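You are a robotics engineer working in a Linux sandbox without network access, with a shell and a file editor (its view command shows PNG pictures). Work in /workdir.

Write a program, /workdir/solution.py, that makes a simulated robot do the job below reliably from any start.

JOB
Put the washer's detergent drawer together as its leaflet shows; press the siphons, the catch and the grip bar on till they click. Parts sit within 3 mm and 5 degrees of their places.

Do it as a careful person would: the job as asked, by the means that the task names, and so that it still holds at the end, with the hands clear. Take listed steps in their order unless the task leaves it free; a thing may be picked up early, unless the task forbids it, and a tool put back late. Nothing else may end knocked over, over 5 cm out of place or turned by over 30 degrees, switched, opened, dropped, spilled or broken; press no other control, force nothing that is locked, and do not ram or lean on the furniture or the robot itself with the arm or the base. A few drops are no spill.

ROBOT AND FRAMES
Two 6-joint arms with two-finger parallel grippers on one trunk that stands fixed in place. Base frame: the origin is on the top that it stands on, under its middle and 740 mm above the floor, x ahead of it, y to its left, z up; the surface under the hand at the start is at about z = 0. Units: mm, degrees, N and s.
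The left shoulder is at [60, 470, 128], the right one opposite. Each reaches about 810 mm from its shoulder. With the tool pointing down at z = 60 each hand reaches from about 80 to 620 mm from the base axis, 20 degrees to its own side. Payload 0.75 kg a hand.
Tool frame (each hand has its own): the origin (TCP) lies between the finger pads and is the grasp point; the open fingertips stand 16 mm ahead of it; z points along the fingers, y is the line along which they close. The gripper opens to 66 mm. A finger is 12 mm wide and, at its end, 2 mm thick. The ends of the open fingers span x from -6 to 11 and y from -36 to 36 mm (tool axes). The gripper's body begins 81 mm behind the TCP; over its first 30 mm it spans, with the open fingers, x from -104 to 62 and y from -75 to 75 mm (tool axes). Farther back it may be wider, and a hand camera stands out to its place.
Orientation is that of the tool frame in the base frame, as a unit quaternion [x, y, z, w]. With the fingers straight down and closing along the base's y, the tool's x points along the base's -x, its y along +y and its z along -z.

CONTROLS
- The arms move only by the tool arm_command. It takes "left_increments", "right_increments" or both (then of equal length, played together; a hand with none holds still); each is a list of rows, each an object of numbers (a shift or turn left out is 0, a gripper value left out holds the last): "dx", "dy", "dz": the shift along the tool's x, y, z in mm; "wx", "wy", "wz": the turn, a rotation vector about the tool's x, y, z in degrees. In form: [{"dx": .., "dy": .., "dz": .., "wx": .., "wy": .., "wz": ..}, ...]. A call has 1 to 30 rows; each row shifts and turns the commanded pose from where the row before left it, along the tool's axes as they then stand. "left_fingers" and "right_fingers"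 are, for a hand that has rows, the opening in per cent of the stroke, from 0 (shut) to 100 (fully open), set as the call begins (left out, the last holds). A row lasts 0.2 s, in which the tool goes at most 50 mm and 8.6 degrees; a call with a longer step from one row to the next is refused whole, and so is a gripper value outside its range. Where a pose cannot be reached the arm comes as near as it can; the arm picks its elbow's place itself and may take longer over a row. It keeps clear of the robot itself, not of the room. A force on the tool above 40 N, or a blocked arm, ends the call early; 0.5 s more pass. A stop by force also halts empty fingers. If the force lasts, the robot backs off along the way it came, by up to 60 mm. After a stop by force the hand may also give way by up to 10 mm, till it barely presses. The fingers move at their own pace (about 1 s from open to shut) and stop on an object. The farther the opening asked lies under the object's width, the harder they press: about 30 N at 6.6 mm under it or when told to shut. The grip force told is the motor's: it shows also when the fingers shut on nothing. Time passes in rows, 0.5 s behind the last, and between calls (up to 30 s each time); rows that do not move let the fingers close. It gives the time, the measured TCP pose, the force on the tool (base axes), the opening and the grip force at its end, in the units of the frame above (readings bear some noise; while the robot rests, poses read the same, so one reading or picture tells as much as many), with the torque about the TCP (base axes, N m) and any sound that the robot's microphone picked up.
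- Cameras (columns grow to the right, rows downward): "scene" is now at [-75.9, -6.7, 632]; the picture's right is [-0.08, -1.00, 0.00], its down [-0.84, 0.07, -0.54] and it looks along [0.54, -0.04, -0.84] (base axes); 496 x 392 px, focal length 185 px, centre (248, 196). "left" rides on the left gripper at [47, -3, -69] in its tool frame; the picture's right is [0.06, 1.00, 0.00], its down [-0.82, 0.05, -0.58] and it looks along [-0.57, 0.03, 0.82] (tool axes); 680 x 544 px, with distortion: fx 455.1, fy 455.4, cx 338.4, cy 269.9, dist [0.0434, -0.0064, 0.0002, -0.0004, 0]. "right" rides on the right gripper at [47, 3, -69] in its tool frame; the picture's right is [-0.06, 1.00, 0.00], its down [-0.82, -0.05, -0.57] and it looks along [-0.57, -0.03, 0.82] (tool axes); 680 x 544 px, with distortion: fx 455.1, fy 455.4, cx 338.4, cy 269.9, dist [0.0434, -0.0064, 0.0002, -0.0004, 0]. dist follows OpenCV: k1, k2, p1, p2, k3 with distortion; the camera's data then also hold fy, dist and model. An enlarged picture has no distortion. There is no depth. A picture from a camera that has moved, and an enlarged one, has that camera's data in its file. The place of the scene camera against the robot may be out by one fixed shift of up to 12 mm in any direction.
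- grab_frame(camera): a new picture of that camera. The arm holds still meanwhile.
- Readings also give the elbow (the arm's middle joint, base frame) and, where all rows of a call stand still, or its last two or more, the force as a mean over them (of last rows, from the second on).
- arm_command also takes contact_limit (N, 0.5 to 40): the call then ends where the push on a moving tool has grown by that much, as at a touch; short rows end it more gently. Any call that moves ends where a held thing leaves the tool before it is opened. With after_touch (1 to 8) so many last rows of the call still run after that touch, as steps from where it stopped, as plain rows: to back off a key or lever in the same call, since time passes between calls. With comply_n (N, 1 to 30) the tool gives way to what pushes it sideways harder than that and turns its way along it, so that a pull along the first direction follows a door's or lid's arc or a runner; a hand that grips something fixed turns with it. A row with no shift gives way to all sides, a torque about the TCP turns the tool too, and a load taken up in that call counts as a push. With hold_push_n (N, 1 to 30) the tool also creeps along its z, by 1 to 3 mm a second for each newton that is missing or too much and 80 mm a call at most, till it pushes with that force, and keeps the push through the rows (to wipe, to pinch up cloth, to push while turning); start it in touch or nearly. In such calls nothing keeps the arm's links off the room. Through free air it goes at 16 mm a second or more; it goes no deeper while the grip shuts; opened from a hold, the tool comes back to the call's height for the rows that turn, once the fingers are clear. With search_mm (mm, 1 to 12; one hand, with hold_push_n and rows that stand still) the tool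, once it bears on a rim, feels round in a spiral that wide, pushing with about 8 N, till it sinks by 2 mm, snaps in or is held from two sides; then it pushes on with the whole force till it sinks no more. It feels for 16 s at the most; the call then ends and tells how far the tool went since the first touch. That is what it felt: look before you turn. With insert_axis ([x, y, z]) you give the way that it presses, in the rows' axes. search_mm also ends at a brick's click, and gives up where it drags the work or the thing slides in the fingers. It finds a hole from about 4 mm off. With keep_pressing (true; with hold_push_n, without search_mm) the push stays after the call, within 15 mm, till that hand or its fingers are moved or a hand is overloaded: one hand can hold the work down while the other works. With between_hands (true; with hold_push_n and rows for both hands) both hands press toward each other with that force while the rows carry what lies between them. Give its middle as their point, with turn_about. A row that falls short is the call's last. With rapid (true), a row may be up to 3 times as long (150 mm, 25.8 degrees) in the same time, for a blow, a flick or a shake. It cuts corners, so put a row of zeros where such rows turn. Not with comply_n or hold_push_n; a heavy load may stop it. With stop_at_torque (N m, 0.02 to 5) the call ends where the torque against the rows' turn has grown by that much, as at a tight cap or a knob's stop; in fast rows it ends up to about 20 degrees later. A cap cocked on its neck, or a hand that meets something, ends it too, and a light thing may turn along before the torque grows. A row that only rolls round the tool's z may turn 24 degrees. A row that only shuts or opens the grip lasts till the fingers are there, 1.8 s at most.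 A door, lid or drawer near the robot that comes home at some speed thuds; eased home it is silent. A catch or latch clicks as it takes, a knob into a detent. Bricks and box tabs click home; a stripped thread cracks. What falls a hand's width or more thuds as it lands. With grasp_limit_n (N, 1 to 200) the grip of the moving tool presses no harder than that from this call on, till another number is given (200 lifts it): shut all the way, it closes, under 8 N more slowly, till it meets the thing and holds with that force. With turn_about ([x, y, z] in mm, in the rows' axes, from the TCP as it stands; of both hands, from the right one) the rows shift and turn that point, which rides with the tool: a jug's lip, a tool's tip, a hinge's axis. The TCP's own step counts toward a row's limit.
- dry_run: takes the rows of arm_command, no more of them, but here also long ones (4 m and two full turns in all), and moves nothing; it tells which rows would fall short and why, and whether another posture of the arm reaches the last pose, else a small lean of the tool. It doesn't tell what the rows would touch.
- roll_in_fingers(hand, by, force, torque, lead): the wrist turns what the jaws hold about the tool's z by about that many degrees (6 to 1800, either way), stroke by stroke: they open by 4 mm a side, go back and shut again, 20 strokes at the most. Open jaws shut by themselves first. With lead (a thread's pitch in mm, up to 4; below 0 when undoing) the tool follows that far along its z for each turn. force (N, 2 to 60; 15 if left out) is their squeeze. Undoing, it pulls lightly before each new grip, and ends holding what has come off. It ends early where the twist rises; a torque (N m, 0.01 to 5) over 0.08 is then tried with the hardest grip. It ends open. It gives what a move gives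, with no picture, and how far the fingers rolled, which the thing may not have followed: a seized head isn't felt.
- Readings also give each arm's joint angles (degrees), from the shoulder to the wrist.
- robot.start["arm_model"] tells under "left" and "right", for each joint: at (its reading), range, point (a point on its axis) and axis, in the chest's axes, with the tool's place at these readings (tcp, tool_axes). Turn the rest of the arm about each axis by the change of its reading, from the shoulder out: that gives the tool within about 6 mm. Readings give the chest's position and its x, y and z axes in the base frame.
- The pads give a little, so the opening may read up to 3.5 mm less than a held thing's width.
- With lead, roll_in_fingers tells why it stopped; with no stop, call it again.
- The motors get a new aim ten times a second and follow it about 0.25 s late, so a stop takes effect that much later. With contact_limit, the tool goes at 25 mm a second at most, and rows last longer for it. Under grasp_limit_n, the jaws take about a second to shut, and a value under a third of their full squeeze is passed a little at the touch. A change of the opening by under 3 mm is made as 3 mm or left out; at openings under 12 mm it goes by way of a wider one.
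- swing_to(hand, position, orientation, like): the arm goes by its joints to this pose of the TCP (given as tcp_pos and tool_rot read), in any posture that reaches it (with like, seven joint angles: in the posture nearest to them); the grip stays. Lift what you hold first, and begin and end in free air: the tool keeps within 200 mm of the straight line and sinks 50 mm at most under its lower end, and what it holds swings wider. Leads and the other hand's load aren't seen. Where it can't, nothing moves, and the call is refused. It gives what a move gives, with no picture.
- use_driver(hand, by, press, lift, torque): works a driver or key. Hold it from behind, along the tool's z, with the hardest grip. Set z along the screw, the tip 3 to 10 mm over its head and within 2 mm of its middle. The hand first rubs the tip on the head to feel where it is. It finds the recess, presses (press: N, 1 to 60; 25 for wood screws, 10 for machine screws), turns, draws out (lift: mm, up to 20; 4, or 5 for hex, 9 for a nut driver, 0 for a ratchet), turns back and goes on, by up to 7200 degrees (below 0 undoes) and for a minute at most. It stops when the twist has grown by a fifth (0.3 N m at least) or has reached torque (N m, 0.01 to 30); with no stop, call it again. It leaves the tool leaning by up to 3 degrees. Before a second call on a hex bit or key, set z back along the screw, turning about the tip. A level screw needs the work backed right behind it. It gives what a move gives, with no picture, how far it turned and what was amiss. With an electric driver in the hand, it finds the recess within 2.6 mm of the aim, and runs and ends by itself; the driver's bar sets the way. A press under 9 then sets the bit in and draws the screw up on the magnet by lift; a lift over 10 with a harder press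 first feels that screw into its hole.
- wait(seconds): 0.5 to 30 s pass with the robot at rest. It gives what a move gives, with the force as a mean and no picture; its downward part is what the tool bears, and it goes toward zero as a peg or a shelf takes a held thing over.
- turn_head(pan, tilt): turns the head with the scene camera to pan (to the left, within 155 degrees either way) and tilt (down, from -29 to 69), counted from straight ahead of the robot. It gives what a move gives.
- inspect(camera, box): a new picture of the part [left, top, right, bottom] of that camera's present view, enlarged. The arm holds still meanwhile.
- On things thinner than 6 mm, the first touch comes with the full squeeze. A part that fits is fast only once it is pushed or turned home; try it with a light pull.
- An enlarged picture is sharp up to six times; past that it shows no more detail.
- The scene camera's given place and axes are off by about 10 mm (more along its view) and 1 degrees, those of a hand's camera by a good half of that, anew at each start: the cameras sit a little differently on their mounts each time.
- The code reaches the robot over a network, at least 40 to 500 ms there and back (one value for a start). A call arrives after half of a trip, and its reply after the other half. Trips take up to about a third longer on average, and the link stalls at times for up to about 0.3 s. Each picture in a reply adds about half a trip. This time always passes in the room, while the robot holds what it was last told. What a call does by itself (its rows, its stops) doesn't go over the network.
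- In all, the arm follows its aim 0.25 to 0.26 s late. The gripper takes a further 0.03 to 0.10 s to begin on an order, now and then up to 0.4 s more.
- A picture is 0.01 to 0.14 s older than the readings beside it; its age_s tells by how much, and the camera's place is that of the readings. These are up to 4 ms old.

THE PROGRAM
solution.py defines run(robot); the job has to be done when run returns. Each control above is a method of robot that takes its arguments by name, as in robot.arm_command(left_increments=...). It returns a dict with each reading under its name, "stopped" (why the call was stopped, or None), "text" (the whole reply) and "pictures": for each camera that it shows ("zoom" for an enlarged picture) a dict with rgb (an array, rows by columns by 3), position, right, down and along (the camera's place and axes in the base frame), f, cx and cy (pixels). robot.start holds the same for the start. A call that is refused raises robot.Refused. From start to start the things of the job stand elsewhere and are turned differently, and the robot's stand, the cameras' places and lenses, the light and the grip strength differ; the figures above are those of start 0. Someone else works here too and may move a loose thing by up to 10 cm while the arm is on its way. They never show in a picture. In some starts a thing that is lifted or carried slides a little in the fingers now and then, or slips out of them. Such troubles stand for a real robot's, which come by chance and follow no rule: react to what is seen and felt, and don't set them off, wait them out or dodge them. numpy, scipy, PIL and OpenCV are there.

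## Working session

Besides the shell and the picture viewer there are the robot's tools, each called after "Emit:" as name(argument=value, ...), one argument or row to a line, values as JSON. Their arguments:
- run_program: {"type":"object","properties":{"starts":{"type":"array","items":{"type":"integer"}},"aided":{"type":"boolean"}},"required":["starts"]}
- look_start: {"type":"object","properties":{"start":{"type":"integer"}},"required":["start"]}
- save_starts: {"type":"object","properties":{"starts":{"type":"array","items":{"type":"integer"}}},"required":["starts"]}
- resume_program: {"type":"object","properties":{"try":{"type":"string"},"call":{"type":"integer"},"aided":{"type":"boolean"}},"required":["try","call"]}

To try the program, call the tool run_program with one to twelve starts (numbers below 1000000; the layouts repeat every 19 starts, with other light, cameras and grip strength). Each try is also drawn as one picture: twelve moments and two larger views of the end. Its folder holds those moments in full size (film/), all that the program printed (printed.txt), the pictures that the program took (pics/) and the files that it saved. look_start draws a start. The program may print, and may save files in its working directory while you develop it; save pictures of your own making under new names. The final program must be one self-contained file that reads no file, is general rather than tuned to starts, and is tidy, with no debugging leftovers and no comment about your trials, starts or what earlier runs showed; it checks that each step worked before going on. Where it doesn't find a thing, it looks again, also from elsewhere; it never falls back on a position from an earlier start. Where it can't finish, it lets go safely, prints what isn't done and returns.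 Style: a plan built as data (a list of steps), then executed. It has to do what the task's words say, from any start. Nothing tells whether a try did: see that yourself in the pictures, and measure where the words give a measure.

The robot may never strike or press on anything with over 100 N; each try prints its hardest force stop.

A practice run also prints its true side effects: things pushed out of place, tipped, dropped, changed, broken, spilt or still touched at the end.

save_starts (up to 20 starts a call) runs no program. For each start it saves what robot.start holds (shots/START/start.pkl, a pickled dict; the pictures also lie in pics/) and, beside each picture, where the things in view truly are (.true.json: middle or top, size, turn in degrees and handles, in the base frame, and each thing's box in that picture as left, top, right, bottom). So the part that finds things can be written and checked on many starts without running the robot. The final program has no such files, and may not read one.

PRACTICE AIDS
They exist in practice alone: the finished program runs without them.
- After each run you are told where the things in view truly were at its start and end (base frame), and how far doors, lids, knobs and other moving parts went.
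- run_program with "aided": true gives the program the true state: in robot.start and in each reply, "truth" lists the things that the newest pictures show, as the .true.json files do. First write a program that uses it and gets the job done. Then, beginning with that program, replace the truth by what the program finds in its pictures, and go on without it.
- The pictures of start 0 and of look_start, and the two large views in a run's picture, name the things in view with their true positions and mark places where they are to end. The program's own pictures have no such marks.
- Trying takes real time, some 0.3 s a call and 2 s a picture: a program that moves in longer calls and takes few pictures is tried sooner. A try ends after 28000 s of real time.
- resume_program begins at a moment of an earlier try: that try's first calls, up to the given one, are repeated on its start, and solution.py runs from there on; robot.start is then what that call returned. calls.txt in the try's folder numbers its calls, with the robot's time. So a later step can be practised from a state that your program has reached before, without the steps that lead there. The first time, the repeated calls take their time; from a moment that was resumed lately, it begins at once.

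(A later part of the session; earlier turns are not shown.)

```bash
cd /workdir; cat dev/e_arm.py dev/f_parts.py
```

```text
# ---------------------------------------------------------------- moving an arm

STROKE = 66.0
ROW_KEYS = ("dx", "dy", "dz", "wx", "wy", "wz")
DEAD_BAND = np.array([0.11, 0.85, 0.32, 0.08, 0.14, 0.08])
SAG = np.array([0.0, -1.15, -0.35, 0.0, 0.0, 0.0])
STICKINESS = np.array([0.3, 7.0, 1.2, 0.3, 0.3, 0.1])
STIFFNESS = np.array([1.4, 2.1, 1.4, 0.35, 0.35, 0.35])
# How far an arm may differ from its readings: the joints' zeros, the stand's place, the hand's seat.
BUILD_DOUBT = np.r_[1.5, 1.5, 1, 3, 2, 3, 20, 20, 4, 0.7, 0.7, 3, 1.5, 1.5, 1.5, 0.6, 0.6, 0.6]
ARM_SCATTER = doubt(0.9, 0.16)


class Setback(Exception):
    """Something didn't go as planned; the step is taken up afresh."""


@cache
def hand_cloud(gap):
    """Points over the hand in the tool frame, dense at the fingertips, and the radius each stands for."""
    weights = np.array([(a, b, 40 - a - b) for a in range(41) for b in range(41 - a)]) / 40
    points = np.concatenate([(weights @ piece[ConvexHull(piece).simplices]).reshape(-1, 3)
                             for piece in hand_pieces(gap)])
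    size = np.select([points[:, 2] > 0, points[:, 2] > -44], [2.0, 4.5], 14.0)
    keep = np.unique(np.c_[np.floor(points / size[:, None]), size], axis=0, return_index=True)[1]
    return points[keep], 0.6 * (size[keep] - 1.5)


class Arm:
    """One arm. It learns from its camera how its true pose differs from its readings."""

    def __init__(self, robot, hand):
        self.robot, self.hand, self.mate = robot, hand, None
        self.lens = robot.start["pictures"][hand]
        self.told_mount = inv(tool_pose(robot.start, hand)) @ camera_pose(self.lens)
        self.mount, self.stand, self.balance = self.told_mount, np.eye(4), np.ones(3)
        self.errors, self.covariance, self.fixes = np.zeros(18), np.diag(BUILD_DOUBT ** 2), []
        self.load = self.grip = None
        self.read(robot.start)
        self.aim, self.lag = self.joints, SAG
        self.home = inverse(hand, frame([260, -420 * SIDES[hand], 260], rot_y(180)))[0]

    def read(self, reply):
        self.joints = np.delete(np.array(reply[self.hand + "_joint angles"], float), 2)
        self.joints = self.joints_at(tool_pose(reply, self.hand))
        self.gap = float(reply[self.hand + "_finger_gap"])
        if self.load:
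            self.load.pose = self.tool() @ self.grip

    def joints_at(self, told):
        """The joint angles, near the present ones, at which the tool reads this pose."""
        joints = self.joints
        for _ in range(2):
            rates = jacobian(self.hand, joints)
            miss = twist_between(forward(self.hand, joints), told)
            joints = joints + np.linalg.solve(rates.T @ rates + 1e-3 * np.eye(6), rates.T @ miss)
        return joints

    def build(self, errors):
        """The stand's pose in the world, the joints' zeros and the tool's pose on the wrist."""
        return nudged(self.stand, errors[6:12]), errors[:6], frame(errors[12:15], rot(errors[15:]))

    def tool(self, joints=None, errors=None):
        stand, zeros, seat = self.build(self.errors if errors is None else errors)
        return stand @ forward(self.hand, (self.joints if joints is None else joints) + zeros) @ seat

    def reach(self, poses, spare):
        """The joint angles for an array of tool poses, and which of these the arm can take with ease."""
        stand, zeros, seat = self.build(self.errors)
        joints, left = inverse(self.hand, inv(stand) @ poses @ inv(seat))
        joints = joints - zeros
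        return joints, ((joints > JOINT_LOW) & (joints < JOINT_HIGH)).all(-1) & (left >= spare)

    def solve(self, pose, spare=15):
        joints, able = self.reach(pose, spare)
        return joints if able else None

    def cloud(self, joints, gap):
        """World points over the hand and the links, and the radius each stands for."""
        stand, zeros, _ = self.build(self.errors)
        points, radii = hand_cloud(round(gap))
        bones = links(self.hand, joints + zeros)[1][1:4]
        bones = np.concatenate([np.linspace(start, end, 10) for start, end in zip(bones, bones[1:])])
        return np.r_[apply(self.tool(joints), points), apply(stand, bones)], np.r_[radii, [48] * len(bones)]

    def hulls(self):
        """The hand and the links as convex pieces in the world."""
        stand, zeros, _ = self.build(self.errors)
        bones = apply(stand, links(self.hand, self.joints + zeros)[1][1:4])
        cube = block(*[(-32, 32)] * 3)
        return [apply(self.tool(), piece) for piece in hand_pieces(self.gap)] + [
            np.r_[start + cube, end + cube] for start, end in zip(bones, bones[1:])]

    def sensitivity(self, joints):
        """How the camera's pose changes with each of the errors."""
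        camera = self.tool(joints) @ self.mount
        return np.stack([twist_between(camera, self.tool(joints, self.errors + step) @ self.mount) / 0.1
                         for step in 0.1 * np.eye(18)], 1)

    def camera_doubt(self, joints):
        rates = self.sensitivity(joints)
        return rates @ self.covariance @ rates.T + ARM_SCATTER

    def learn(self, joints, camera, covariance):
        """Takes in that the camera was seen to stand there, and refits the errors to all such fixes."""
        self.fixes.append((joints, camera, np.linalg.inv(covariance + ARM_SCATTER), self.sensitivity(joints)))
        for _ in range(3):
            matrix = np.diag(BUILD_DOUBT ** -2)
            vector = -matrix @ self.errors
            for joints, camera, weight, rates in self.fixes:
                miss = twist_between(self.tool(joints) @ self.mount, camera)
                weight = weight / (1 + miss @ weight @ miss / 30) if len(self.fixes) > 2 else weight
                matrix = matrix + rates.T @ weight @ rates
                vector = vector + rates.T @ weight @ miss
            self.errors = self.errors + np.linalg.solve(matrix, vector)
        self.covariance = np.linalg.inv(matrix)

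    def send(self, aims, **options):
        """Commands these joint angles, one to a row, and returns the last reply."""
        rows = []
        while len(rows) < len(aims):
            step = inv(forward(self.hand, ([self.aim] + aims)[len(rows)])) @ forward(self.hand, aims[len(rows)])
            if norm(step[:3, 3]) > 48 or norm(rotvec(step)) > 8.3:
                aims.insert(len(rows), (([self.aim] + aims)[len(rows)] + aims[len(rows)]) / 2)
            else:
                rows.append(dict(zip(ROW_KEYS, map(float, [*step[:3, 3], *rotvec(step)]))))
        for first in range(0, len(rows), 30):
            reply = self.robot.arm_command(**{self.hand + "_increments": rows[first:first + 30]}, **options)
            for arm in (self, self.mate):
                arm.read(reply)
            self.aim = self.joints + self.lag if reply["stopped"] else aims[-1]
            if reply["stopped"]:
                break
        return reply

    def play(self, aims, **options):
        reply = self.send(aims + aims[-1:] * min(2, -len(aims) % 30), **options)
        if reply["stopped"]:
            raise Setback(f"the {self.hand} arm was stopped: {reply['stopped']}")
        return reply

    def follow(self, path, trust=0.45):
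        """Goes along a path of joint angles, aiming far enough ahead to overcome the joints' friction."""
        aims, slack, last = [], np.zeros(6), self.joints
        for joints in path:
            slack, last = np.clip(slack + (joints - last) / 0.3, -1, 1), joints
            aims.append(joints + self.lag + DEAD_BAND * slack)
        self.play(aims)
        self.lag = self.lag + trust * np.clip(path[-1] - self.joints, -1.5, 1.5)

    def travel(self, goal):
        """Goes straight by its joints, gently at both ends."""
        start = self.joints
        poses = [forward(self.hand, joints) for joints in np.linspace(start, goal, 7)]
        steps = np.array([twist_between(*pair) for pair in zip(poses, poses[1:])])
        rows = np.maximum(np.linalg.norm(steps[:, :3], axis=1) / 30, np.linalg.norm(steps[:, 3:], axis=1) / 5.3).sum()
        rows *= 1.3 if self.load else 1.0
        stops = np.linspace(start, goal, 2 + int(rows / 26))
        for first, last in zip(stops, stops[1:]):
            self.follow([first + share * (last - first) for share in eased(rows / (len(stops) - 1) + 1)], trust=0.3)

    def line(self, goal, pace):
        """The joint angles along a straight way of the tool, about `pace` mm to a row."""
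        start = self.tool()
        twist = twist_between(start, goal)
        path = [self.solve(blend(start, goal, share), 2)
                for share in eased(max(norm(twist[:3]), 4 * norm(twist[3:])) / pace)]
        if any(joints is None for joints in path):
            raise Setback(f"the way is out of the {self.hand} arm's reach")
        return path

    def glide(self, goal, pace=10.0, trust=0.3):
        self.follow(self.line(goal, pace), trust=trust)

    def fine_step(self, points, shifts):
        """The small change of the joints that shifts these points of the tool so, sparing the sticky joints."""
        stand, zeros, _ = self.build(self.errors)
        tool = self.tool()
        rates = [jacobian(self.hand, self.joints + zeros, point) for point in apply(inv(stand) @ tool, points)]
        rows = np.concatenate([stand[:3, :3] @ rate[:3] * [[1], [1], [0.6]] for rate in rates]) / np.sqrt(len(points))
        wanted = (shifts * np.array([1, 1, 0.6]) + 0 * points).ravel() / np.sqrt(len(points))
        matrix = rows.T @ rows + 0.2 * rates[0][3:].T @ rates[0][3:] + np.diag(STICKINESS ** 2)
        return np.linalg.solve(matrix, rows.T @ wanted)

    def settle(self, goal, points, across=0.8, down=2.0, tries=4):
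        """Corrects the pose in free air till these points of the tool are that near their places."""
        for _ in range(tries):
            miss = apply(goal, points) - apply(self.tool(), points)
            aside, turn = np.linalg.norm(miss[:, :2], axis=1).max(), norm(rotvec(inv(goal) @ self.tool()))
            if aside > 3 or np.abs(miss[:, 2]).max() > 4 or turn > 1.2:
                self.glide(goal)
            elif aside > across or np.abs(miss[:, 2]).max() > down:
                self.follow([self.joints + self.fine_step(points, miss)])
            else:
                break

    def wiggle(self, aside, onward, points, sway):
        """Moves the aim by one small motion of the tool at once and by another one evenly, while these
        points of the tool sway by the given x and y, a pair to a row."""
        tool = self.tool()
        here, start, end = self.reach(np.array([tool, aside @ tool, onward @ aside @ tool]), 0)[0]
        sway = sway @ np.array([self.fine_step(points, shift) for shift in (X, Y)])
        return self.play([self.aim + (start - here) * min(1, row / 3) + (end - start) * row / len(sway) + step
                          for row, step in enumerate(sway, 1)])

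    def relax(self):
        """Takes the aim back to where the arm stands, so that it neither presses nor springs."""
        self.follow([self.joints], 0)

    def resume(self):
        """Gives the arm an absolute aim where it stands, so that further steps start from a known pose."""
        self.aim = self.joints + self.lag
        pose = forward(self.hand, self.aim)
        self.read(self.robot.swing_to(
            hand=self.hand, position=pose[:3, 3].tolist(), like=np.insert(self.aim, 2, 0).tolist(),
            orientation=Rotation.from_matrix(pose[:3, :3]).as_quat().tolist()))

    def set_gap(self, gap, rows=6):
        self.send([self.aim] * rows, **{self.hand + "_fingers": float(np.clip(100 * gap / STROKE, 0, 100))})


def eased(count):
    """Shares of a way, from row to row, with a gentle start and end."""
    shares = np.linspace(0, 1, int(np.ceil(max(count, 0.5))) + 1)[1:]
    return shares ** 2 * (3 - 2 * shares)


def swaying(radius, rows, turns=(3.1, 4.2)):
    """Shifts along x and y, from row to row, that sweep a small square and die down."""
    row = np.arange(1, rows + 1)[:, None]
    return radius * np.minimum(np.minimum(row / 2, (rows - row) / 3), 1) * np.sin(2 * np.pi * row * turns / 26)
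# ---------------------------------------------------------------- the parts and how to find them

@dataclass(eq=False)
class Part(Thing):
    """A part to be fitted. `ups` are the directions in it that can point up while it rests, `stands` those
    with which it may be set down, `turns` the turns about its z that leave it alike, and `grasps` the
    ways to hold it: the tool's pose in it, the width held and a penalty."""
    ups: list = field(default_factory=list)
    stands: list = field(default_factory=list)
    turns: tuple = (0, 180)
    grasps: list = field(default_factory=list)
    sightings: list = field(default_factory=list)
    score: float = 0.0
    on_body: np.ndarray = None

    def lose(self):
        self.pose, self.score, self.sightings = None, 0.0, []


def pinches(point, closing, width, leans, aheads=(6,), penalty=0.0, unleaned=-UP):
    """Grasps round a point that lies `ahead` of the TCP, the fingers leaning about the closing axis."""
    grasps = []
    for lean, flip, ahead in itertools.product(leans, SIGNS, aheads):
        along = rot(closing * lean) @ unleaned
        axes = np.stack([np.cross(closing * flip, along), closing * flip, along], 1)
        grasps.append((frame(point - axes @ [TIP[0], 0, ahead], axes), width, penalty + 0.25 * (ahead - aheads[0])))
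    return grasps


def leaning(angle):
    return rot_y(angle) @ UP


def make_parts():
    gentle, steep = range(-40, 41, 10), range(-60, 61, 10)
    parts = [Part("long divider", long_divider_shape(), "grey", ups=[UP, X, -X], turns=(0,),
                  grasps=pinches([0, 0, 38], X, 3, gentle))]
    for name, colour in (("liquid flap", "yellow"), ("short divider", "grey")):
        parts.append(Part(name, plate_shape(), colour, ups=[UP, Y],
                          grasps=pinches([0, 0, 52], Y, 3, steep) + pinches([0, 0, 56], X, 24, steep, (10,), 4)))
    for use, colour, length in (("softener", "blue", 80), ("bleach", "green", 60)):
        parts.append(Part(use + " cup", cup_shape(length), colour, ups=[UP, X, -UP], stands=[UP, X],
                          grasps=pinches([0, length / 2 - 1.5, 51], Y, 3, steep)))
        parts.append(Part(use + " siphon", siphon_shape(), colour, ups=[leaning(80), leaning(110), UP, -UP],
                          stands=[leaning(80)], turns=tuple(range(0, 360, 15)),
                          grasps=pinches([0, 0, 45], Y, 16, range(0, 101, 10), (7, 10, 13))
                          + pinches([0, 0, 22], Y, 17, range(70, 181, 22), (9,), 1)))
    parts.append(Part("release catch", catch_shape(), "orange", ups=[X, Y, UP, -UP], stands=[X, Y, UP],
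                      grasps=pinches([0, 0, 18.6], Y, 32, range(0, 101, 10), (8, 11, 14, 17))
                      + pinches([0, 0, 18.6], X, 18, range(0, 101, 10), (8, 11), 0.5)
                      + pinches([0, 0, 16], Y, 32, range(120, 181, 15), (10, 13), 1)
                      + pinches([0, 0, 6], Y, 23, range(90, 181, 15), (11, 14), 1)
                      + pinches([0, 0, 12], UP, 24, range(0, 151, 30), (11, 14, 17), 1.5, X)))
    pegs = [grasp for side in SIGNS for grasp in pinches([30 * side, 0, 70.5], X, 6, range(-90, 91, 15), (13,), 3)]
    parts.append(Part("front panel", panel_shape(), "white", ups=[UP, -Y, unit(Y - 0.19 * UP)],
                      stands=[UP, -Y], turns=(0,), grasps=pinches([0, 0, 60], Y, 14, gentle, (10, 12)) + pegs))
    parts.append(Part("grip bar", bar_shape(), "brown", ups=[UP], stands=[UP],
                      grasps=pinches([0, 0, 9.5], Y, 16, gentle, (10, 12))))
    return {part.name: part for part in parts}


def ground_height(points):
    x, y = points[..., 0], points[..., 1]
    on_board = (x > BOARD_X[0]) & (x < BOARD_X[1]) & (y > BOARD_Y[0]) & (y < BOARD_Y[1])
    on_mat = (np.abs(x) < 85) & (y > -150) & (y < 175)
    return np.where(on_mat, MAT_TOP, np.where(on_board, BOARD_TOP, 0.0))


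def resting(shape, up, yaw, spot):
    """The pose of a shape that rests with that direction up and its middle over a spot."""
    tip = unit(np.cross(up, UP)) if abs(up[2]) < 0.99 else X
    axes = rot_z(yaw) @ rot(tip * angle_between(up, UP))
    point = np.r_[spot[:2], 0] - axes @ shape.middle
    point[2] = ground_height(np.asarray(spot)) - (shape.corners @ axes[2]).min()
    return frame(point, axes)


def colour_masks(view, part, known):
    """Where the picture shows the part's colour, and where it can't tell whether the part is there."""
    blind = view.robot_mask() | view.off_table
    for thing in known:
        if thing is not part and thing.colour in (part.colour, "any"):
            blind |= cv2.dilate(view.silhouette(thing.shape, thing.pose), np.ones((7, 7)))
    mask = (view.tint(part.colour) > 0.5).astype(np.uint8) & (1 - blind)
    return cv2.morphologyEx(mask, cv2.MORPH_OPEN, np.ones((3, 3))), blind


def overlap(view, part, mask, blind):
    """How well the part's silhouette agrees with the patch of its colour, from 0 to 1."""
    own = view.silhouette(part.shape, part.pose)
    whole = own.sum() + 1.0
    around = cv2.dilate(own, np.ones((2 + int(np.sqrt(whole) / 2),) * 2))
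    return (own & mask).sum() / max(((own | around & mask) & (1 - blind)).sum(), 0.6 * whole)


def explained(view, part, known):
    """The share of the edges seen inside the part's silhouette that it or a rack accounts for."""
    inner = cv2.erode(view.silhouette(part.shape, part.pose) & (1 - view.robot_mask()), np.ones((7, 7)))
    drawn = np.zeros_like(inner)
    for thing in [part] + [thing for thing in known if thing.name == "board" and part.name in RACKS]:
        pixels = view.project(apply(thing.pose, view.samples(thing, known, 2, 4000)[:, 0]))[0].round().astype(int)
        drawn[np.clip(pixels[:, 1], 0, view.size[1] - 1), np.clip(pixels[:, 0], 0, view.size[0] - 1)] = 1
    seen, slack = view.contrast * inner, 0.02 * inner.sum() + 1
    return ((seen * cv2.dilate(drawn, np.ones((5, 5)))).sum() + slack) / (seen.sum() + slack)


def guesses(view, part, mask, blind):
    """Resting poses whose silhouettes match a patch of the part's colour, the best first."""
    found, stride = [], 6 if part.shape.radius > 70 else 10
    _, _, stats, centres = cv2.connectedComponentsWithStats(mask)
    for (left, top, width, height, area), centre in zip(stats[1:], centres[1:]):
        spot = view.ground(centre, 25)
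        size = view.f * part.shape.radius / norm(spot - view.middle)
        if area < 0.12 * size ** 2 or not all(low < value < high for value, (low, high) in zip(spot, WORK_AREA)):
            continue
        scale, half = 30 / size, 42
        corner = np.array([left, top]) - 1.7 * size
        cut = (int((width + 3.4 * size) * scale), int((height + 3.4 * size) * scale))
        shrink = np.c_[np.eye(2) * scale, (0.5 - corner) * scale - 0.5]
        seen, clear = (cv2.warpAffine(layer.astype(np.float32), shrink, cut) for layer in (mask, 1 - blind))
        for rank, up in enumerate(part.ups):
            for yaw in range(0, 180 if abs(up[2]) > 0.99 and len(part.turns) > 1 else 360, stride):
                level = apply(resting(part.shape, up, yaw, spot), part.shape.middle)[2]
                pose = resting(part.shape, up, yaw, view.ground(centre, level))
                own = view.silhouette(part.shape, pose, scale, centre - half / scale, (2 * half, 2 * half))
                band = cv2.dilate(own, np.ones((11, 11))) - own
                both, shown, beside = (cv2.matchTemplate(layer, template.astype(np.float32), cv2.TM_CCORR)
                                       for layer, template in ((seen, own), (clear, own), (seen, band)))
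                score = both / (np.maximum(shown, 0.7 * own.sum()) + beside + 1)
                cell = np.unravel_index(score.argmax(), score.shape)
                pixel = corner + (np.array(cell[::-1]) + half) / scale
                found.append((score[cell], rank, resting(part.shape, up, yaw, view.ground(pixel, level))))
    return sorted(found, key=lambda guess: 0.02 * guess[1] - guess[0])


def alike(part, first, second, shift, turn):
    """Whether two poses of a part differ by no more than that, its symmetry allowed for."""
    near = norm(apply(first, part.shape.middle) - apply(second, part.shape.middle)) <= shift
    return near and norm(rotvec(inv(first) @ nearest_twin(part, second, first))) <= turn


def nearest_twin(part, pose, like):
    """Of the poses in which the part looks the same as in this one, the one nearest to another."""
    if len(part.turns) > 2:
        spin = np.cross(like[:3, 2], pose[:3, 2])
        return frame(pose[:3, 3], rot(unit(spin) * angle_between(like[:3, 2], pose[:3, 2])) @ like[:3, :3])
    twins = [pose @ frame(axes=rot_z(turn)) for turn in part.turns]
    return max(twins, key=lambda twin: np.trace(twin[:3, :3].T @ like[:3, :3]))


def refine(views, part, known, covariance, reach=5.0):
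    """Fits a part to pictures from up to `reach` mm off. The last picture's camera is the one trusted."""
    priors = {part: (part.pose, covariance), **{view: (view.pose, ARM_SCATTER) for view in views[:-1]}}
    reach = np.clip(reach * views[-1].f / norm(part.middle - views[-1].middle), 6, 20)
    result = fit([(view, part) for view in views], priors, known, (reach, 0.7 * reach, 0.5 * reach, 5, 4, 3, 2.5))
    for view in views[:-1]:
        view.pose = priors[view][0]
    return result


def best_fit(views, part, known, starts, prior):
    """Fits a part to pictures from each of these poses, leaves it in the best one and returns its score."""
    results = []
    for part.pose in starts:
        result = fit([(view, part) for view in views], {part: prior}, known, (10, 8, 6, 4, 3, 2.5))
        results.append((result.score(part), part.pose))
    score, part.pose = max(results, key=lambda entry: entry[0])
    return score


def judge(views, part, known, masks):
    """Fits a loose part to pictures, from where it is taken to be, and tells how well they bear it out."""
    result = refine(views, part, known, doubt((8, 8, 3), (5, 5, 12)))
    looks = max(0.4 * overlap(view, part, *masks[view]) + 0.2 * explained(view, part, known) for view in views)
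    return looks + 0.4 * min(result.score(view) for view in views)


def search(views, part, known, expected=False):
    """Looks for a loose part in the last of these pictures, and where it is expected, and checks each
    find against all of them. Returns the best score and pose."""
    masks = {view: colour_masks(view, part, known) for view in views}
    before, best, tried = part.pose, (0.0, None), []
    for likeness, rank, pose in [(1, 0, before)] * expected + guesses(views[-1], part, *masks[views[-1]]):
        if len(tried) == 10 or likeness < max(0.45, 0.8 * best[0]):
            break
        if expected and best[0] > 0.64 and not alike(part, pose, before, 40, 180):
            continue
        if not any(alike(part, pose, other, 6, 22) for other in tried):
            tried.append(pose)
            part.pose = pose
            score = judge(views, part, known, masks) - 0.005 * rank
            best = max(best, (score, part.pose), key=lambda entry: entry[0])
    part.pose = before
    return best
```

```bash
cd /workdir; cat dev/g_bench.py dev/h_grasp.py
```

```text
# ---------------------------------------------------------------- the bench: what is where, and free ways

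# Survey views of the left hand (the right one's are mirrored): target, distance, azimuth, elevation.
BODY_VIEWS = (((-20, 20, 40), 380, -45, 55), ((-20, 20, 40), 330, 0, 60), ((-20, 20, 40), 330, -90, 50),
              ((-20, 60, 40), 300, 30, 70))
AREA_VIEWS = (((50, 330, 10), 400, 55, 60), ((50, 330, 10), 440, 0, 65), ((50, 330, 10), 420, -60, 62),
              ((-170, 100, 10), 400, -70, 70))
SPARE_VIEWS = (((-150, 320, 10), 380, -30, 70), ((150, 400, 10), 380, 10, 60), ((-200, 0, 10), 380, -100, 70),
               ((0, 480, 10), 380, 30, 70), ((110, 100, 10), 330, -20, 60), ((0, 0, 30), 300, -60, 72))


def gaze(target, distance, azimuth, elevation):
    """The pose of a hand's camera that looks at a target with the hand above it."""
    along, right = rot_z(azimuth) @ rot_y(elevation) @ X, rot_z(azimuth) @ Y
    return frame(target - distance * along, np.stack([right, np.cross(along, right), along], 1))


def clearance(points, radii, things, room=40.0):
    """How far these spheres stay from the things, if that is less than `room`."""
    low, high = (points - radii[:, None]).min(0), (points + radii[:, None]).max(0)
    for thing in things:
        corners = apply(thing.pose, thing.shape.bounds.corners)
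        if (corners.min(0) - high).max() < room and (low - corners.max(0)).max() < room:
            local = apply(inv(thing.pose), points)
            near = np.maximum(thing.shape.low - local, local - thing.shape.high).max(1) - radii < room
            if near.any():
                room = min(room, (thing.shape.distance(local[near]) - radii[near]).min())
    return room


def intersect(part, pose, other):
    """Whether a part in this pose would take up much the same space as another."""
    return np.mean(other.shape.bounds.distance(apply(inv(other.pose) @ pose, part.shape.skin(10))) < 0) > 0.25


def insight(view, thing, others):
    """What a picture tells about a thing's pose, as the inverse of a covariance."""
    found = view.samples(thing, others, 12, 300)
    if len(found) < 4:
        return np.zeros((6, 6))
    _, normals, shown = view.normals(thing.pose, found)
    points = apply(thing.pose, found[:, 0])
    gradient = view.gradient(points, normals)[0] * shown[:, None]
    rows = np.c_[gradient, np.radians(np.cross(points - thing.middle, gradient))]
    return rows.T @ rows


def vagueness(part, information):
    """How unsure a part's pose stays with this information, in square millimetres."""
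    weights = np.r_[1, 1, 1, [np.radians(part.shape.radius) ** 2] * 3]
    return np.diag(np.linalg.inv(information + np.eye(6))) @ weights


class NoWay(Setback):
    """An arm can't get where it should, and hasn't moved."""


class Bench:
    """The two arms and the things round them. The world frame is the board's."""

    def __init__(self, robot):
        self.robot = robot
        self.arms = left, right = [Arm(robot, hand) for hand in SIDES]
        left.mate, right.mate = right, left
        self.parts = make_parts()
        self.board = Thing("board", board_shape(), pose=np.eye(4))
        self.body = Part("drawer body", body_shape(), "white", frame([0, 0, MAT_TOP]), ups=[UP], turns=(0,))
        self.leaflet = Thing("leaflet", Shape([box((-3, 40), (-235, 260), (0, 315))]), "any",
                             frame([162, 0, 0], rot_y(30)))
        self.table = Thing("table", Shape([box(3000, 3000, (-100, 0))]), pose=np.eye(4))
        self.pole = Thing("camera pole", Shape(rods=[rod(45, (0, 700))]))
        self.chance = np.random.default_rng(0)

    @property
    def things(self):
        return [thing for thing in (self.board, self.body, self.leaflet, *self.parts.values()) if thing.pose is not None]

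    def find(self, name):
        return self.parts.get(name, self.body)

    def place_fitted(self):
        """Takes the fitted parts along with the drawer body."""
        for part in self.parts.values():
            if part.on_body is not None:
                part.pose = self.body.pose @ part.on_body

    def nearest_arm(self, point):
        return min(self.arms, key=lambda arm: norm(apply(arm.stand, shoulder(arm.hand)) - point))

    # ---- free ways

    def spheres(self, arm, joints):
        points, radii = arm.cloud(joints, arm.gap)
        if arm.load:
            skin = apply(arm.tool(joints) @ arm.grip, arm.load.shape.skin(10))
            return np.r_[skin, points], np.r_[[2] * len(skin), radii]
        return points, radii

    def room(self, arm, joints):
        """How far the arm and its load would stay from all things."""
        others = [thing for thing in self.things if thing is not arm.load] + [self.table, self.pole]
        return clearance(*self.spheres(arm, joints), others)

    def apart(self, arm, joints, mate_joints=None):
        """How far the arm and its load would stay from the other arm."""
        clouds = self.spheres(arm, joints), self.spheres(arm.mate, arm.mate.joints if mate_joints is None else mate_joints)
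        (own, own_radii), (other, other_radii) = ([np.r_[part[:-20:8], part[-20:]] for part in cloud] for cloud in clouds)
        return (cdist(own, other) - own_radii[:, None] - other_radii).min() - 20

    def route(self, arm, goal):
        """Waypoints to these joint angles that keep clear of things and of the other arm, or None."""
        def margin(joints):
            return min(self.room(arm, joints), self.apart(arm, joints))

        def clear(start, end):
            poses = arm.tool(start), arm.tool(end)
            length = norm(poses[0][:3, 3] - poses[1][:3, 3]) + 2.5 * norm(end - start)
            for share in sorted(np.linspace(0, 1, 2 + int(length / 25)), key=lambda share: abs(share - 0.5)):
                joints = start + share * (end - start)
                need = min(28, *(room - 1 + 0.6 * norm(joints - place) for place, room in ends))
                if margin(joints) < need:
                    return False
            return True

        start, lift = arm.joints, np.array([0, -1, 0, 0, 0, 0])
        ends = [(place, margin(place)) for place in (start, goal)]
        if ends[1][1] < 2:
            return None
        ways = [[]] + [way for height in (8, 16, 28) for way in (
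            [goal + height * lift], [start + height * lift], [start + height * lift, goal + height * lift])]
        ways += [[start + 12 * lift, arm.home, goal + 12 * lift]]
        ways += [[start + 8 * lift, (start + goal) / 2 + 15 * lift + self.chance.normal(0, 18, 6), goal + 8 * lift]
                 for _ in range(25)]
        for way in ways:
            way = [np.clip(joints, JOINT_LOW, JOINT_HIGH) for joints in way]
            if all(clear(*leg) for leg in zip([start] + way, way + [goal])):
                return way + [goal]
        return None

    def move(self, arm, goal):
        way = self.route(arm, goal)
        if way is None and not arm.mate.load and norm(arm.mate.joints - arm.mate.home) > 10:
            self.move(arm.mate, arm.mate.home)
            way = self.route(arm, goal)
        if way is None:
            raise NoWay(f"no free way for the {arm.hand} arm")
        for joints in way:
            arm.travel(joints)

    # ---- looking

    def view(self, arm, joints, picture=None):
        """The view of that arm's camera; without a picture it only tells what would be in sight."""
        camera = arm.tool(joints) @ arm.mount
        screens = [Screen(apply(inv(arm.mount), piece), 3) for piece in hand_pieces(arm.gap)[:4]]
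        screens += [Screen(apply(inv(camera), piece), 2.5) for piece in arm.mate.hulls()]
        return View(picture or arm.lens, camera, screens, arm.balance)

    def photograph(self, arm, points=None):
        """A picture of all that the camera sees, or enlarged on these points, and the joints it was taken at."""
        size = np.array(arm.lens["rgb"].shape[1::-1])
        low, high = np.zeros(2), size
        if points is not None:
            pixels = View(arm.lens, arm.tool() @ arm.mount, [], arm.balance).project(points)[0]
            half = size / 2 * np.clip((np.ptp(pixels, axis=0) / size).max() + 0.08, 0.3, 1)
            middle = np.clip((pixels.min(0) + pixels.max(0)) / 2, half, size - half)
            low, high = middle - half, middle + half
        picture = self.robot.inspect(camera=arm.hand, box=[int(side) for side in (*low, *high)])["pictures"]["zoom"]
        return picture, arm.joints_at(camera_pose(picture) @ inv(arm.told_mount))

    def fix(self, arm, picture, joints):
        """Places a picture by the board and the drawer body in it, and lets the arm learn from that."""
        view, landmarks = self.view(arm, joints, picture), [self.board, self.body]
        expected, covariance = view.pose, 2 * arm.camera_doubt(joints)
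        best, tries = (0.0, expected), [0] if len(arm.fixes) > 2 else [0, -14, 14, -28, 28]
        for distance in tries:
            view.pose = shifted(expected, expected[:3, 2] * distance)
            score = place_camera(view, landmarks, self.things, covariance).score(view)
            best = max(best, (score, view.pose), key=lambda entry: entry[0])
            if score > 0.82:
                break
        score, view.pose = best
        if score > (0.55 if len(arm.fixes) > 2 else 0.72):
            result = fit([(view, thing) for thing in landmarks], {view: (view.pose, doubt(20, 5))}, self.things, (4, 3))
            arm.learn(joints, view.pose, result.covariance[view])
        view.pose = best[1] if score > 0.55 else expected
        note("fix", view, landmarks, score=score, off=twist_between(expected, best[1]))
        return view

    def look(self, arm):
        return self.fix(arm, *self.photograph(arm))

    def take_post(self, arm, target, distance, azimuth, elevation):
        """Takes the camera to one of the survey's views; tells whether it could."""
        side = -SIDES[arm.hand]
        for flatter, closer in itertools.product((0, 8, 16), (0, 30, -30, 60)):
            camera = gaze(np.multiply(target, [1, side, 1]), distance - closer, side * azimuth, elevation - flatter)
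            joints = arm.solve(camera @ inv(arm.mount))
            if joints is not None and self.room(arm, joints) >= 30:
                self.move(arm, joints)
                return True
        return False

    def viewpoints(self, arm, target, distances, elevations, mate_ends=()):
        """The joint angles from which the arm's camera can look at a spot, keeping clear of the other arm
        at these angles of its joints."""
        found = []
        for distance, azimuth, elevation in itertools.product(distances, range(0, 360, 20), elevations):
            joints = arm.solve(gaze(target, distance, azimuth, elevation) @ inv(arm.mount))
            if joints is not None and self.room(arm, joints) > 25:
                if all(self.apart(arm, joints, place) > 15 for place in mate_ends):
                    found.append(joints)
        return found

    def insights(self, arm, posts, part):
        """What the camera would tell about the part's pose from each of these places."""
        views = [self.view(arm, joints) for joints in posts]
        for view in views:
            view.screens = view.screens if arm.mate.load else view.screens[:4]
        return [insight(view, part, self.things) for view in views]

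    def take_best(self, arm, posts, costs):
        """Goes to the cheapest of these places to which there is a free way."""
        costs = [cost * (1 + norm(joints - arm.joints) / 600) for joints, cost in zip(posts, costs)]
        for index in np.argsort(costs)[:8]:
            with suppress(NoWay):
                return self.move(arm, posts[index])
        raise NoWay(f"the {arm.hand} camera can't get a good view")

    # ---- finding things

    def set_stand(self, shift):
        """Takes it that the robot's base frame has its origin there."""
        for arm in self.arms:
            arm.stand = self.pole.pose = frame(shift * np.array([1, 1, 0]))

    def find_board(self, view, places, covariance):
        """Places a picture by the board, from several guesses at the camera's shift. Returns the score."""
        landmarks, best = [self.board, self.body], (0.0, view.pose)
        for place in places:
            view.pose = shifted(view.told, np.r_[place, 0])
            score = place_camera(view, landmarks, landmarks, covariance).score(view)
            best = max(best, (score, view.pose), key=lambda entry: entry[0])
            if score > 0.8:
                break
        score, view.pose = best
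        return score

    def get_bearings(self):
        """Takes the arms aside and finds the board: roughly with the scene camera, then with a hand's."""
        for arm in self.arms:
            arm.resume()
            arm.travel(np.where(np.arange(6) == 0, arm.joints, arm.home))
            arm.travel(arm.home)
        picture = self.robot.grab_frame(camera="scene")["pictures"]["scene"]
        view = View(picture, camera_pose(picture), [], np.ones(3))
        self.find_board(view, itertools.product((-300, -370, -440), (-80, 0, 80)), doubt(35, 1.5))
        pixel, by_size = view.project(self.body.middle)[0], view.middle - view.told[:3, 3]
        view.pose = view.told
        self.set_stand((by_size + self.body.middle - view.ground(pixel, self.body.middle[2])) / 2)
        for arm, post in itertools.product(self.arms, BODY_VIEWS):
            if self.take_post(arm, *post):
                picture, joints = self.photograph(arm)
                view = self.view(arm, joints, picture)
                score = self.find_board(view, itertools.product((0, 55, -55), repeat=2), doubt(25, 4))
                note("bearings", view, [self.board, self.body], score=score, stand=arm.stand[:2, 3], shift=view.middle - view.told[:3, 3])
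                if score > 0.58:
                    return self.set_stand(arm.stand[:3, 3] + view.middle - view.told[:3, 3])
        raise Setback("the drawer body is nowhere to be seen")

    def calibrate(self, arm):
        """Measures the camera's mount, its colour cast and the arm's errors on views of the drawer body."""
        shots = [self.photograph(arm) for post in BODY_VIEWS if self.take_post(arm, *post)]
        mount, score = find_mount([picture for picture, _ in shots], arm.told_mount, arm.gap)
        arm.mount = mount if score > 0.6 else arm.told_mount
        for picture, joints in shots:
            self.whiten(arm, self.view(arm, joints, picture))
            self.whiten(arm, self.fix(arm, picture, joints))
        if len(arm.fixes) < 3:
            raise Setback(f"the {arm.hand} camera doesn't find the drawer body")

    def whiten(self, arm, view):
        """Sets the camera's white balance by the drawer body."""
        shown = view.silhouette(self.body.shape, self.body.pose) & (1 - view.robot_mask())
        pixels = view.smooth[shown > 0] / view.balance
        pixels = pixels[pixels[:, 2] > np.median(pixels[:, 2])]
        arm.balance = 175 / np.percentile(pixels, 40, axis=0)

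    def scan(self, view, parts):
        """Looks for loose parts in a picture, and keeps for each the best find so far."""
        for part in parts:
            score, pose = search([view], part, self.things)
            rivals = [other for other in self.parts.values() if other is not part and other.pose is not None
                      and pose is not None and intersect(part, pose, other)]
            if score > max(part.score, 0.58, *(other.score for other in rivals)):
                part.pose, part.score, part.sightings = pose, score, [view]
                for other in rivals:
                    other.lose()
        note("scan", view, [p for p in parts if p.pose is not None])
        view.forget()

    def survey(self):
        self.get_bearings()
        for name, (x, y) in RACKS.items():
            self.parts[name].pose, self.parts[name].score = frame([x, y, BOARD_TOP], rot_z(90 if y else 0)), 0.7
        loose = [part for part in self.parts.values() if part.name not in RACKS]
        for arm in self.arms:
            self.calibrate(arm)
            for post in AREA_VIEWS:
                if self.take_post(arm, *post):
                    self.scan(self.look(arm), loose)
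            self.move(arm, arm.home)

    def hunt(self, part, near):
        """Goes through the survey's views and further ones, those next to a spot first, till the part is found."""
        posts = [(arm, post) for arm in self.arms for post in AREA_VIEWS + SPARE_VIEWS]
        posts.sort(key=lambda entry: norm(np.multiply(entry[1][0], [1, -SIDES[entry[0].hand], 1]) - near))
        for arm, post in posts:
            if part.score < 0.68 and self.take_post(arm, *post):
                self.scan(self.look(arm), [part])
        if part.pose is None:
            raise Setback(f"the {part.name} is nowhere to be seen")

    def locate(self, part):
        """Looks at a loose part from close by till two views agree on its pose."""
        views, near = [], np.zeros(3)
        for _ in range(7):
            if part.pose is None:
                self.hunt(part, near)
            near, arm = part.middle, self.nearest_arm(part.middle)
            distance = max(190, 2.4 * part.shape.radius)
            posts = self.viewpoints(arm, part.middle, (distance, distance + 70), (42, 56, 70))
            known = sum(insight(view, part, self.things) for view in views)
            self.take_best(arm, posts, [vagueness(part, known + more) for more in self.insights(arm, posts, part)])
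            views.append(self.look(arm))
            score, pose = search(views, part, self.things, True)
            if score < 0.62 and len(views) > 1:
                views = views[-1:]
                score, pose = search(views, part, self.things, True)
            if pose is not None:
                moved, part.pose = twist_between(part.pose, pose, part.middle), pose
                note("locate", views[-1], [part], score=score, moved=moved, at=part.middle, tilt=angle_between(pose[:3, 2], UP))
            if score < 0.58:
                views = []
                part.lose()
                continue
            part.pose, part.score, part.sightings = pose, score, views
            if len(views) > 1 and score > 0.66 or len(views) > 2:
                return
        raise Setback(f"the {part.name} can't be made out")


# ---------------------------------------------------------------- choosing grasps

STANDOFF, LIFT, RISE, REGRASP_COST = 60.0, 45.0, 28.0, 5.0
SPOTS = [(x, side * y) for x in (-130, -60, 10, 80) for y in (210, 280, 350) for side in SIGNS]
SPOTS += [(-240, y) for y in range(-200, 201, 100)] + [(-130, 0)]


@dataclass
class Access:
    """How an arm takes or leaves a part: the part's pose, the tool's pose in it and the fingers' opening."""
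    arm: Arm
    pose: np.ndarray
    grasp: np.ndarray
    width: float
    opening: float = 0.0
    tightness: float = np.inf

    @property
    def tool(self):
        return self.pose @ self.grasp


def backed(tool, distance):
    return tool @ frame([0, 0, -distance])


def hand_room(tool, gap, things):
    points, radii = hand_cloud(round(gap))
    return clearance(apply(tool, points), radii, things, 10.0)


def strain(arm, tools, rise):
    """How awkward each of these tool poses is for the arm; infinite if it can't come, stay and go."""
    joints, able = arm.reach(tools, 20)
    above, able_above = arm.reach(shifted(tools, rise * UP), 10)
    able &= able_above & arm.reach(backed(tools, STANDOFF), 10)[1]
    elbow = 0.5 * (joints[..., 2] + above[..., 2])
    cost = (2 * (1 + tools[..., 2, 2]) + 2.5 * ramp(elbow, 70, 35) + ramp(joints[..., 4], 35, 14)
            + ramp(abs(joints[..., 5]), 130, 170) + ramp(abs(joints[..., 3]), 60, 120))
    return np.where(able & (tools[..., 2, 2] < -0.45), cost, np.inf)


class Planner:
    """Finds a grasp that takes a part to its seat, or the first of a few with stops to regrasp between."""

    def __init__(self, bench, part):
        self.bench, self.part = bench, part
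        self.others = [thing for thing in bench.things if thing is not part] + [bench.table, bench.pole]
        self.grasps = [(grasp, width, penalty) for grasp, width, penalty in part.grasps
                       if hand_room(grasp, width + 1.5, [Thing("", part.shape, pose=np.eye(4))]) > -1]
        self.twins = np.array([frame(axes=rot_z(turn)) for turn in part.turns])
        self.poses, self.costs, self.checked = [], [], {}

    def add(self, pose, rise=LIFT):
        """Adds a pose of the part, with a hopeful cost for each arm, grasp and twin of the pose."""
        tools = pose @ self.twins @ np.array([grasp for grasp, _, _ in self.grasps])[:, None]
        corners = np.array([np.concatenate(hand_pieces(width + 9)) for _, width, _ in self.grasps])
        lowest = (tools[..., 2, :3] @ corners.transpose(0, 2, 1)).min(-1) + tools[..., 2, 3]
        penalty = np.array([[penalty] for _, _, penalty in self.grasps])
        penalty = np.where(lowest > apply(pose, self.part.shape.corners)[:, 2].min() - 2, penalty, np.inf)
        self.poses.append(pose)
        self.costs.append(np.concatenate([strain(arm, tools, rise) + penalty for arm in self.bench.arms]))

    def access(self, index, hold, twin):
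        """The access with the widest opening that has room; its tightness is infinite if none has."""
        grasp, width, _ = self.grasps[hold % len(self.grasps)]
        way = Access(self.bench.arms[hold // len(self.grasps)], self.poses[index] @ self.twins[twin], grasp, width)
        things = self.others + [Thing("", self.part.shape, pose=way.pose)]
        for wider in (22, 14, 9):
            way.opening = min(max(width + wider, 13), STROKE)
            rooms = list(itertools.takewhile(lambda room: room > min(2, wider / 10), (
                hand_room(backed(way.tool, back), way.opening, things) for back in (0, 12, 30))))
            if len(rooms) == 3:
                spare = min(hand_room(backed(way.tool, STANDOFF), STROKE, things),
                            hand_room(shifted(way.tool, 20 * UP), width, self.others))
                if spare > 3:
                    way.tightness = (22 - wider) / 10 + 1.5 * ramp(min(rooms), 4, 1) + 2 * ramp(spare, 10, 3)
                break
        return way

    def stops(self):
        """Poses in which the part could be set down, on free and level spots."""
        part, reach = self.part, self.part.shape.radius + 15
        disc = np.concatenate([ring(share * reach, 6.5, spacing=6)[0] for share in (0.1, 0.4, 0.7, 1)])
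        spots = []
        for spot in np.array(SPOTS, float):
            ground = ground_height(0.7 * disc + np.r_[spot, 0])
            if np.ptp(ground) == 0 and clearance(disc + np.r_[spot, ground[0]], 0 * ground, self.others) > 4:
                spots.append(spot)
        spots.sort(key=lambda spot: norm(spot - self.poses[0][:2, 3]) + norm(spot - self.poses[1][:2, 3]))
        spots = spots[:3] + sorted(spots[3:], key=lambda spot: abs(spot[1]))[:1]
        return [resting(part.shape, up, yaw, spot) for spot in spots for up in part.stands
                for yaw in range(0, 180 if up[2] > 0.99 and len(part.turns) > 1 else 360, 30)]

    def cheapest(self):
        """The cheapest chain of (pose, hold, twin) from the first pose to the second, as far as is known."""
        costs = np.array([cost.min(1) for cost in self.costs])
        ahead = [costs[1]]
        for _ in range(2 * (len(costs) > 2)):
            ahead.append((costs + (costs + ahead[-1]).min(1, keepdims=True)).min(0) + REGRASP_COST)
        totals = [(costs[0] + later).min() for later in ahead]
        level, index, chain = int(np.argmin(totals)), 0, []
        for level in range(level, -1, -1):
            hold = int((costs[index] + ahead[level]).argmin())
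            after = int((costs[:, hold] + (costs + ahead[level - 1]).min(1)).argmin()) if level else 1
            chain += [(place, hold, int(self.costs[place][hold].argmin())) for place in (index, after)]
            index = after
        return min(totals), chain

    def plan(self, seat, rise):
        """Returns the access to take the part by, the one to leave it by, and whether that is at its seat."""
        self.add(self.part.pose)
        self.add(seat, rise)
        while True:
            total, chain = self.cheapest()
            unchecked = [link for link in chain if link not in self.checked]
            if total > 2 * REGRASP_COST and len(self.poses) == 2 and (stops := self.stops()):
                for stop in stops:
                    self.add(stop)
            elif total == np.inf:
                raise Setback(f"no grasp takes the {self.part.name} to its place")
            elif unchecked:
                index, hold, twin = link = unchecked[0]
                self.checked[link] = self.access(*link)
                self.costs[index][hold, twin] += self.checked[link].tightness
            else:
                return self.checked[chain[0]], self.checked[chain[1]], chain[1][0] == 1
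```

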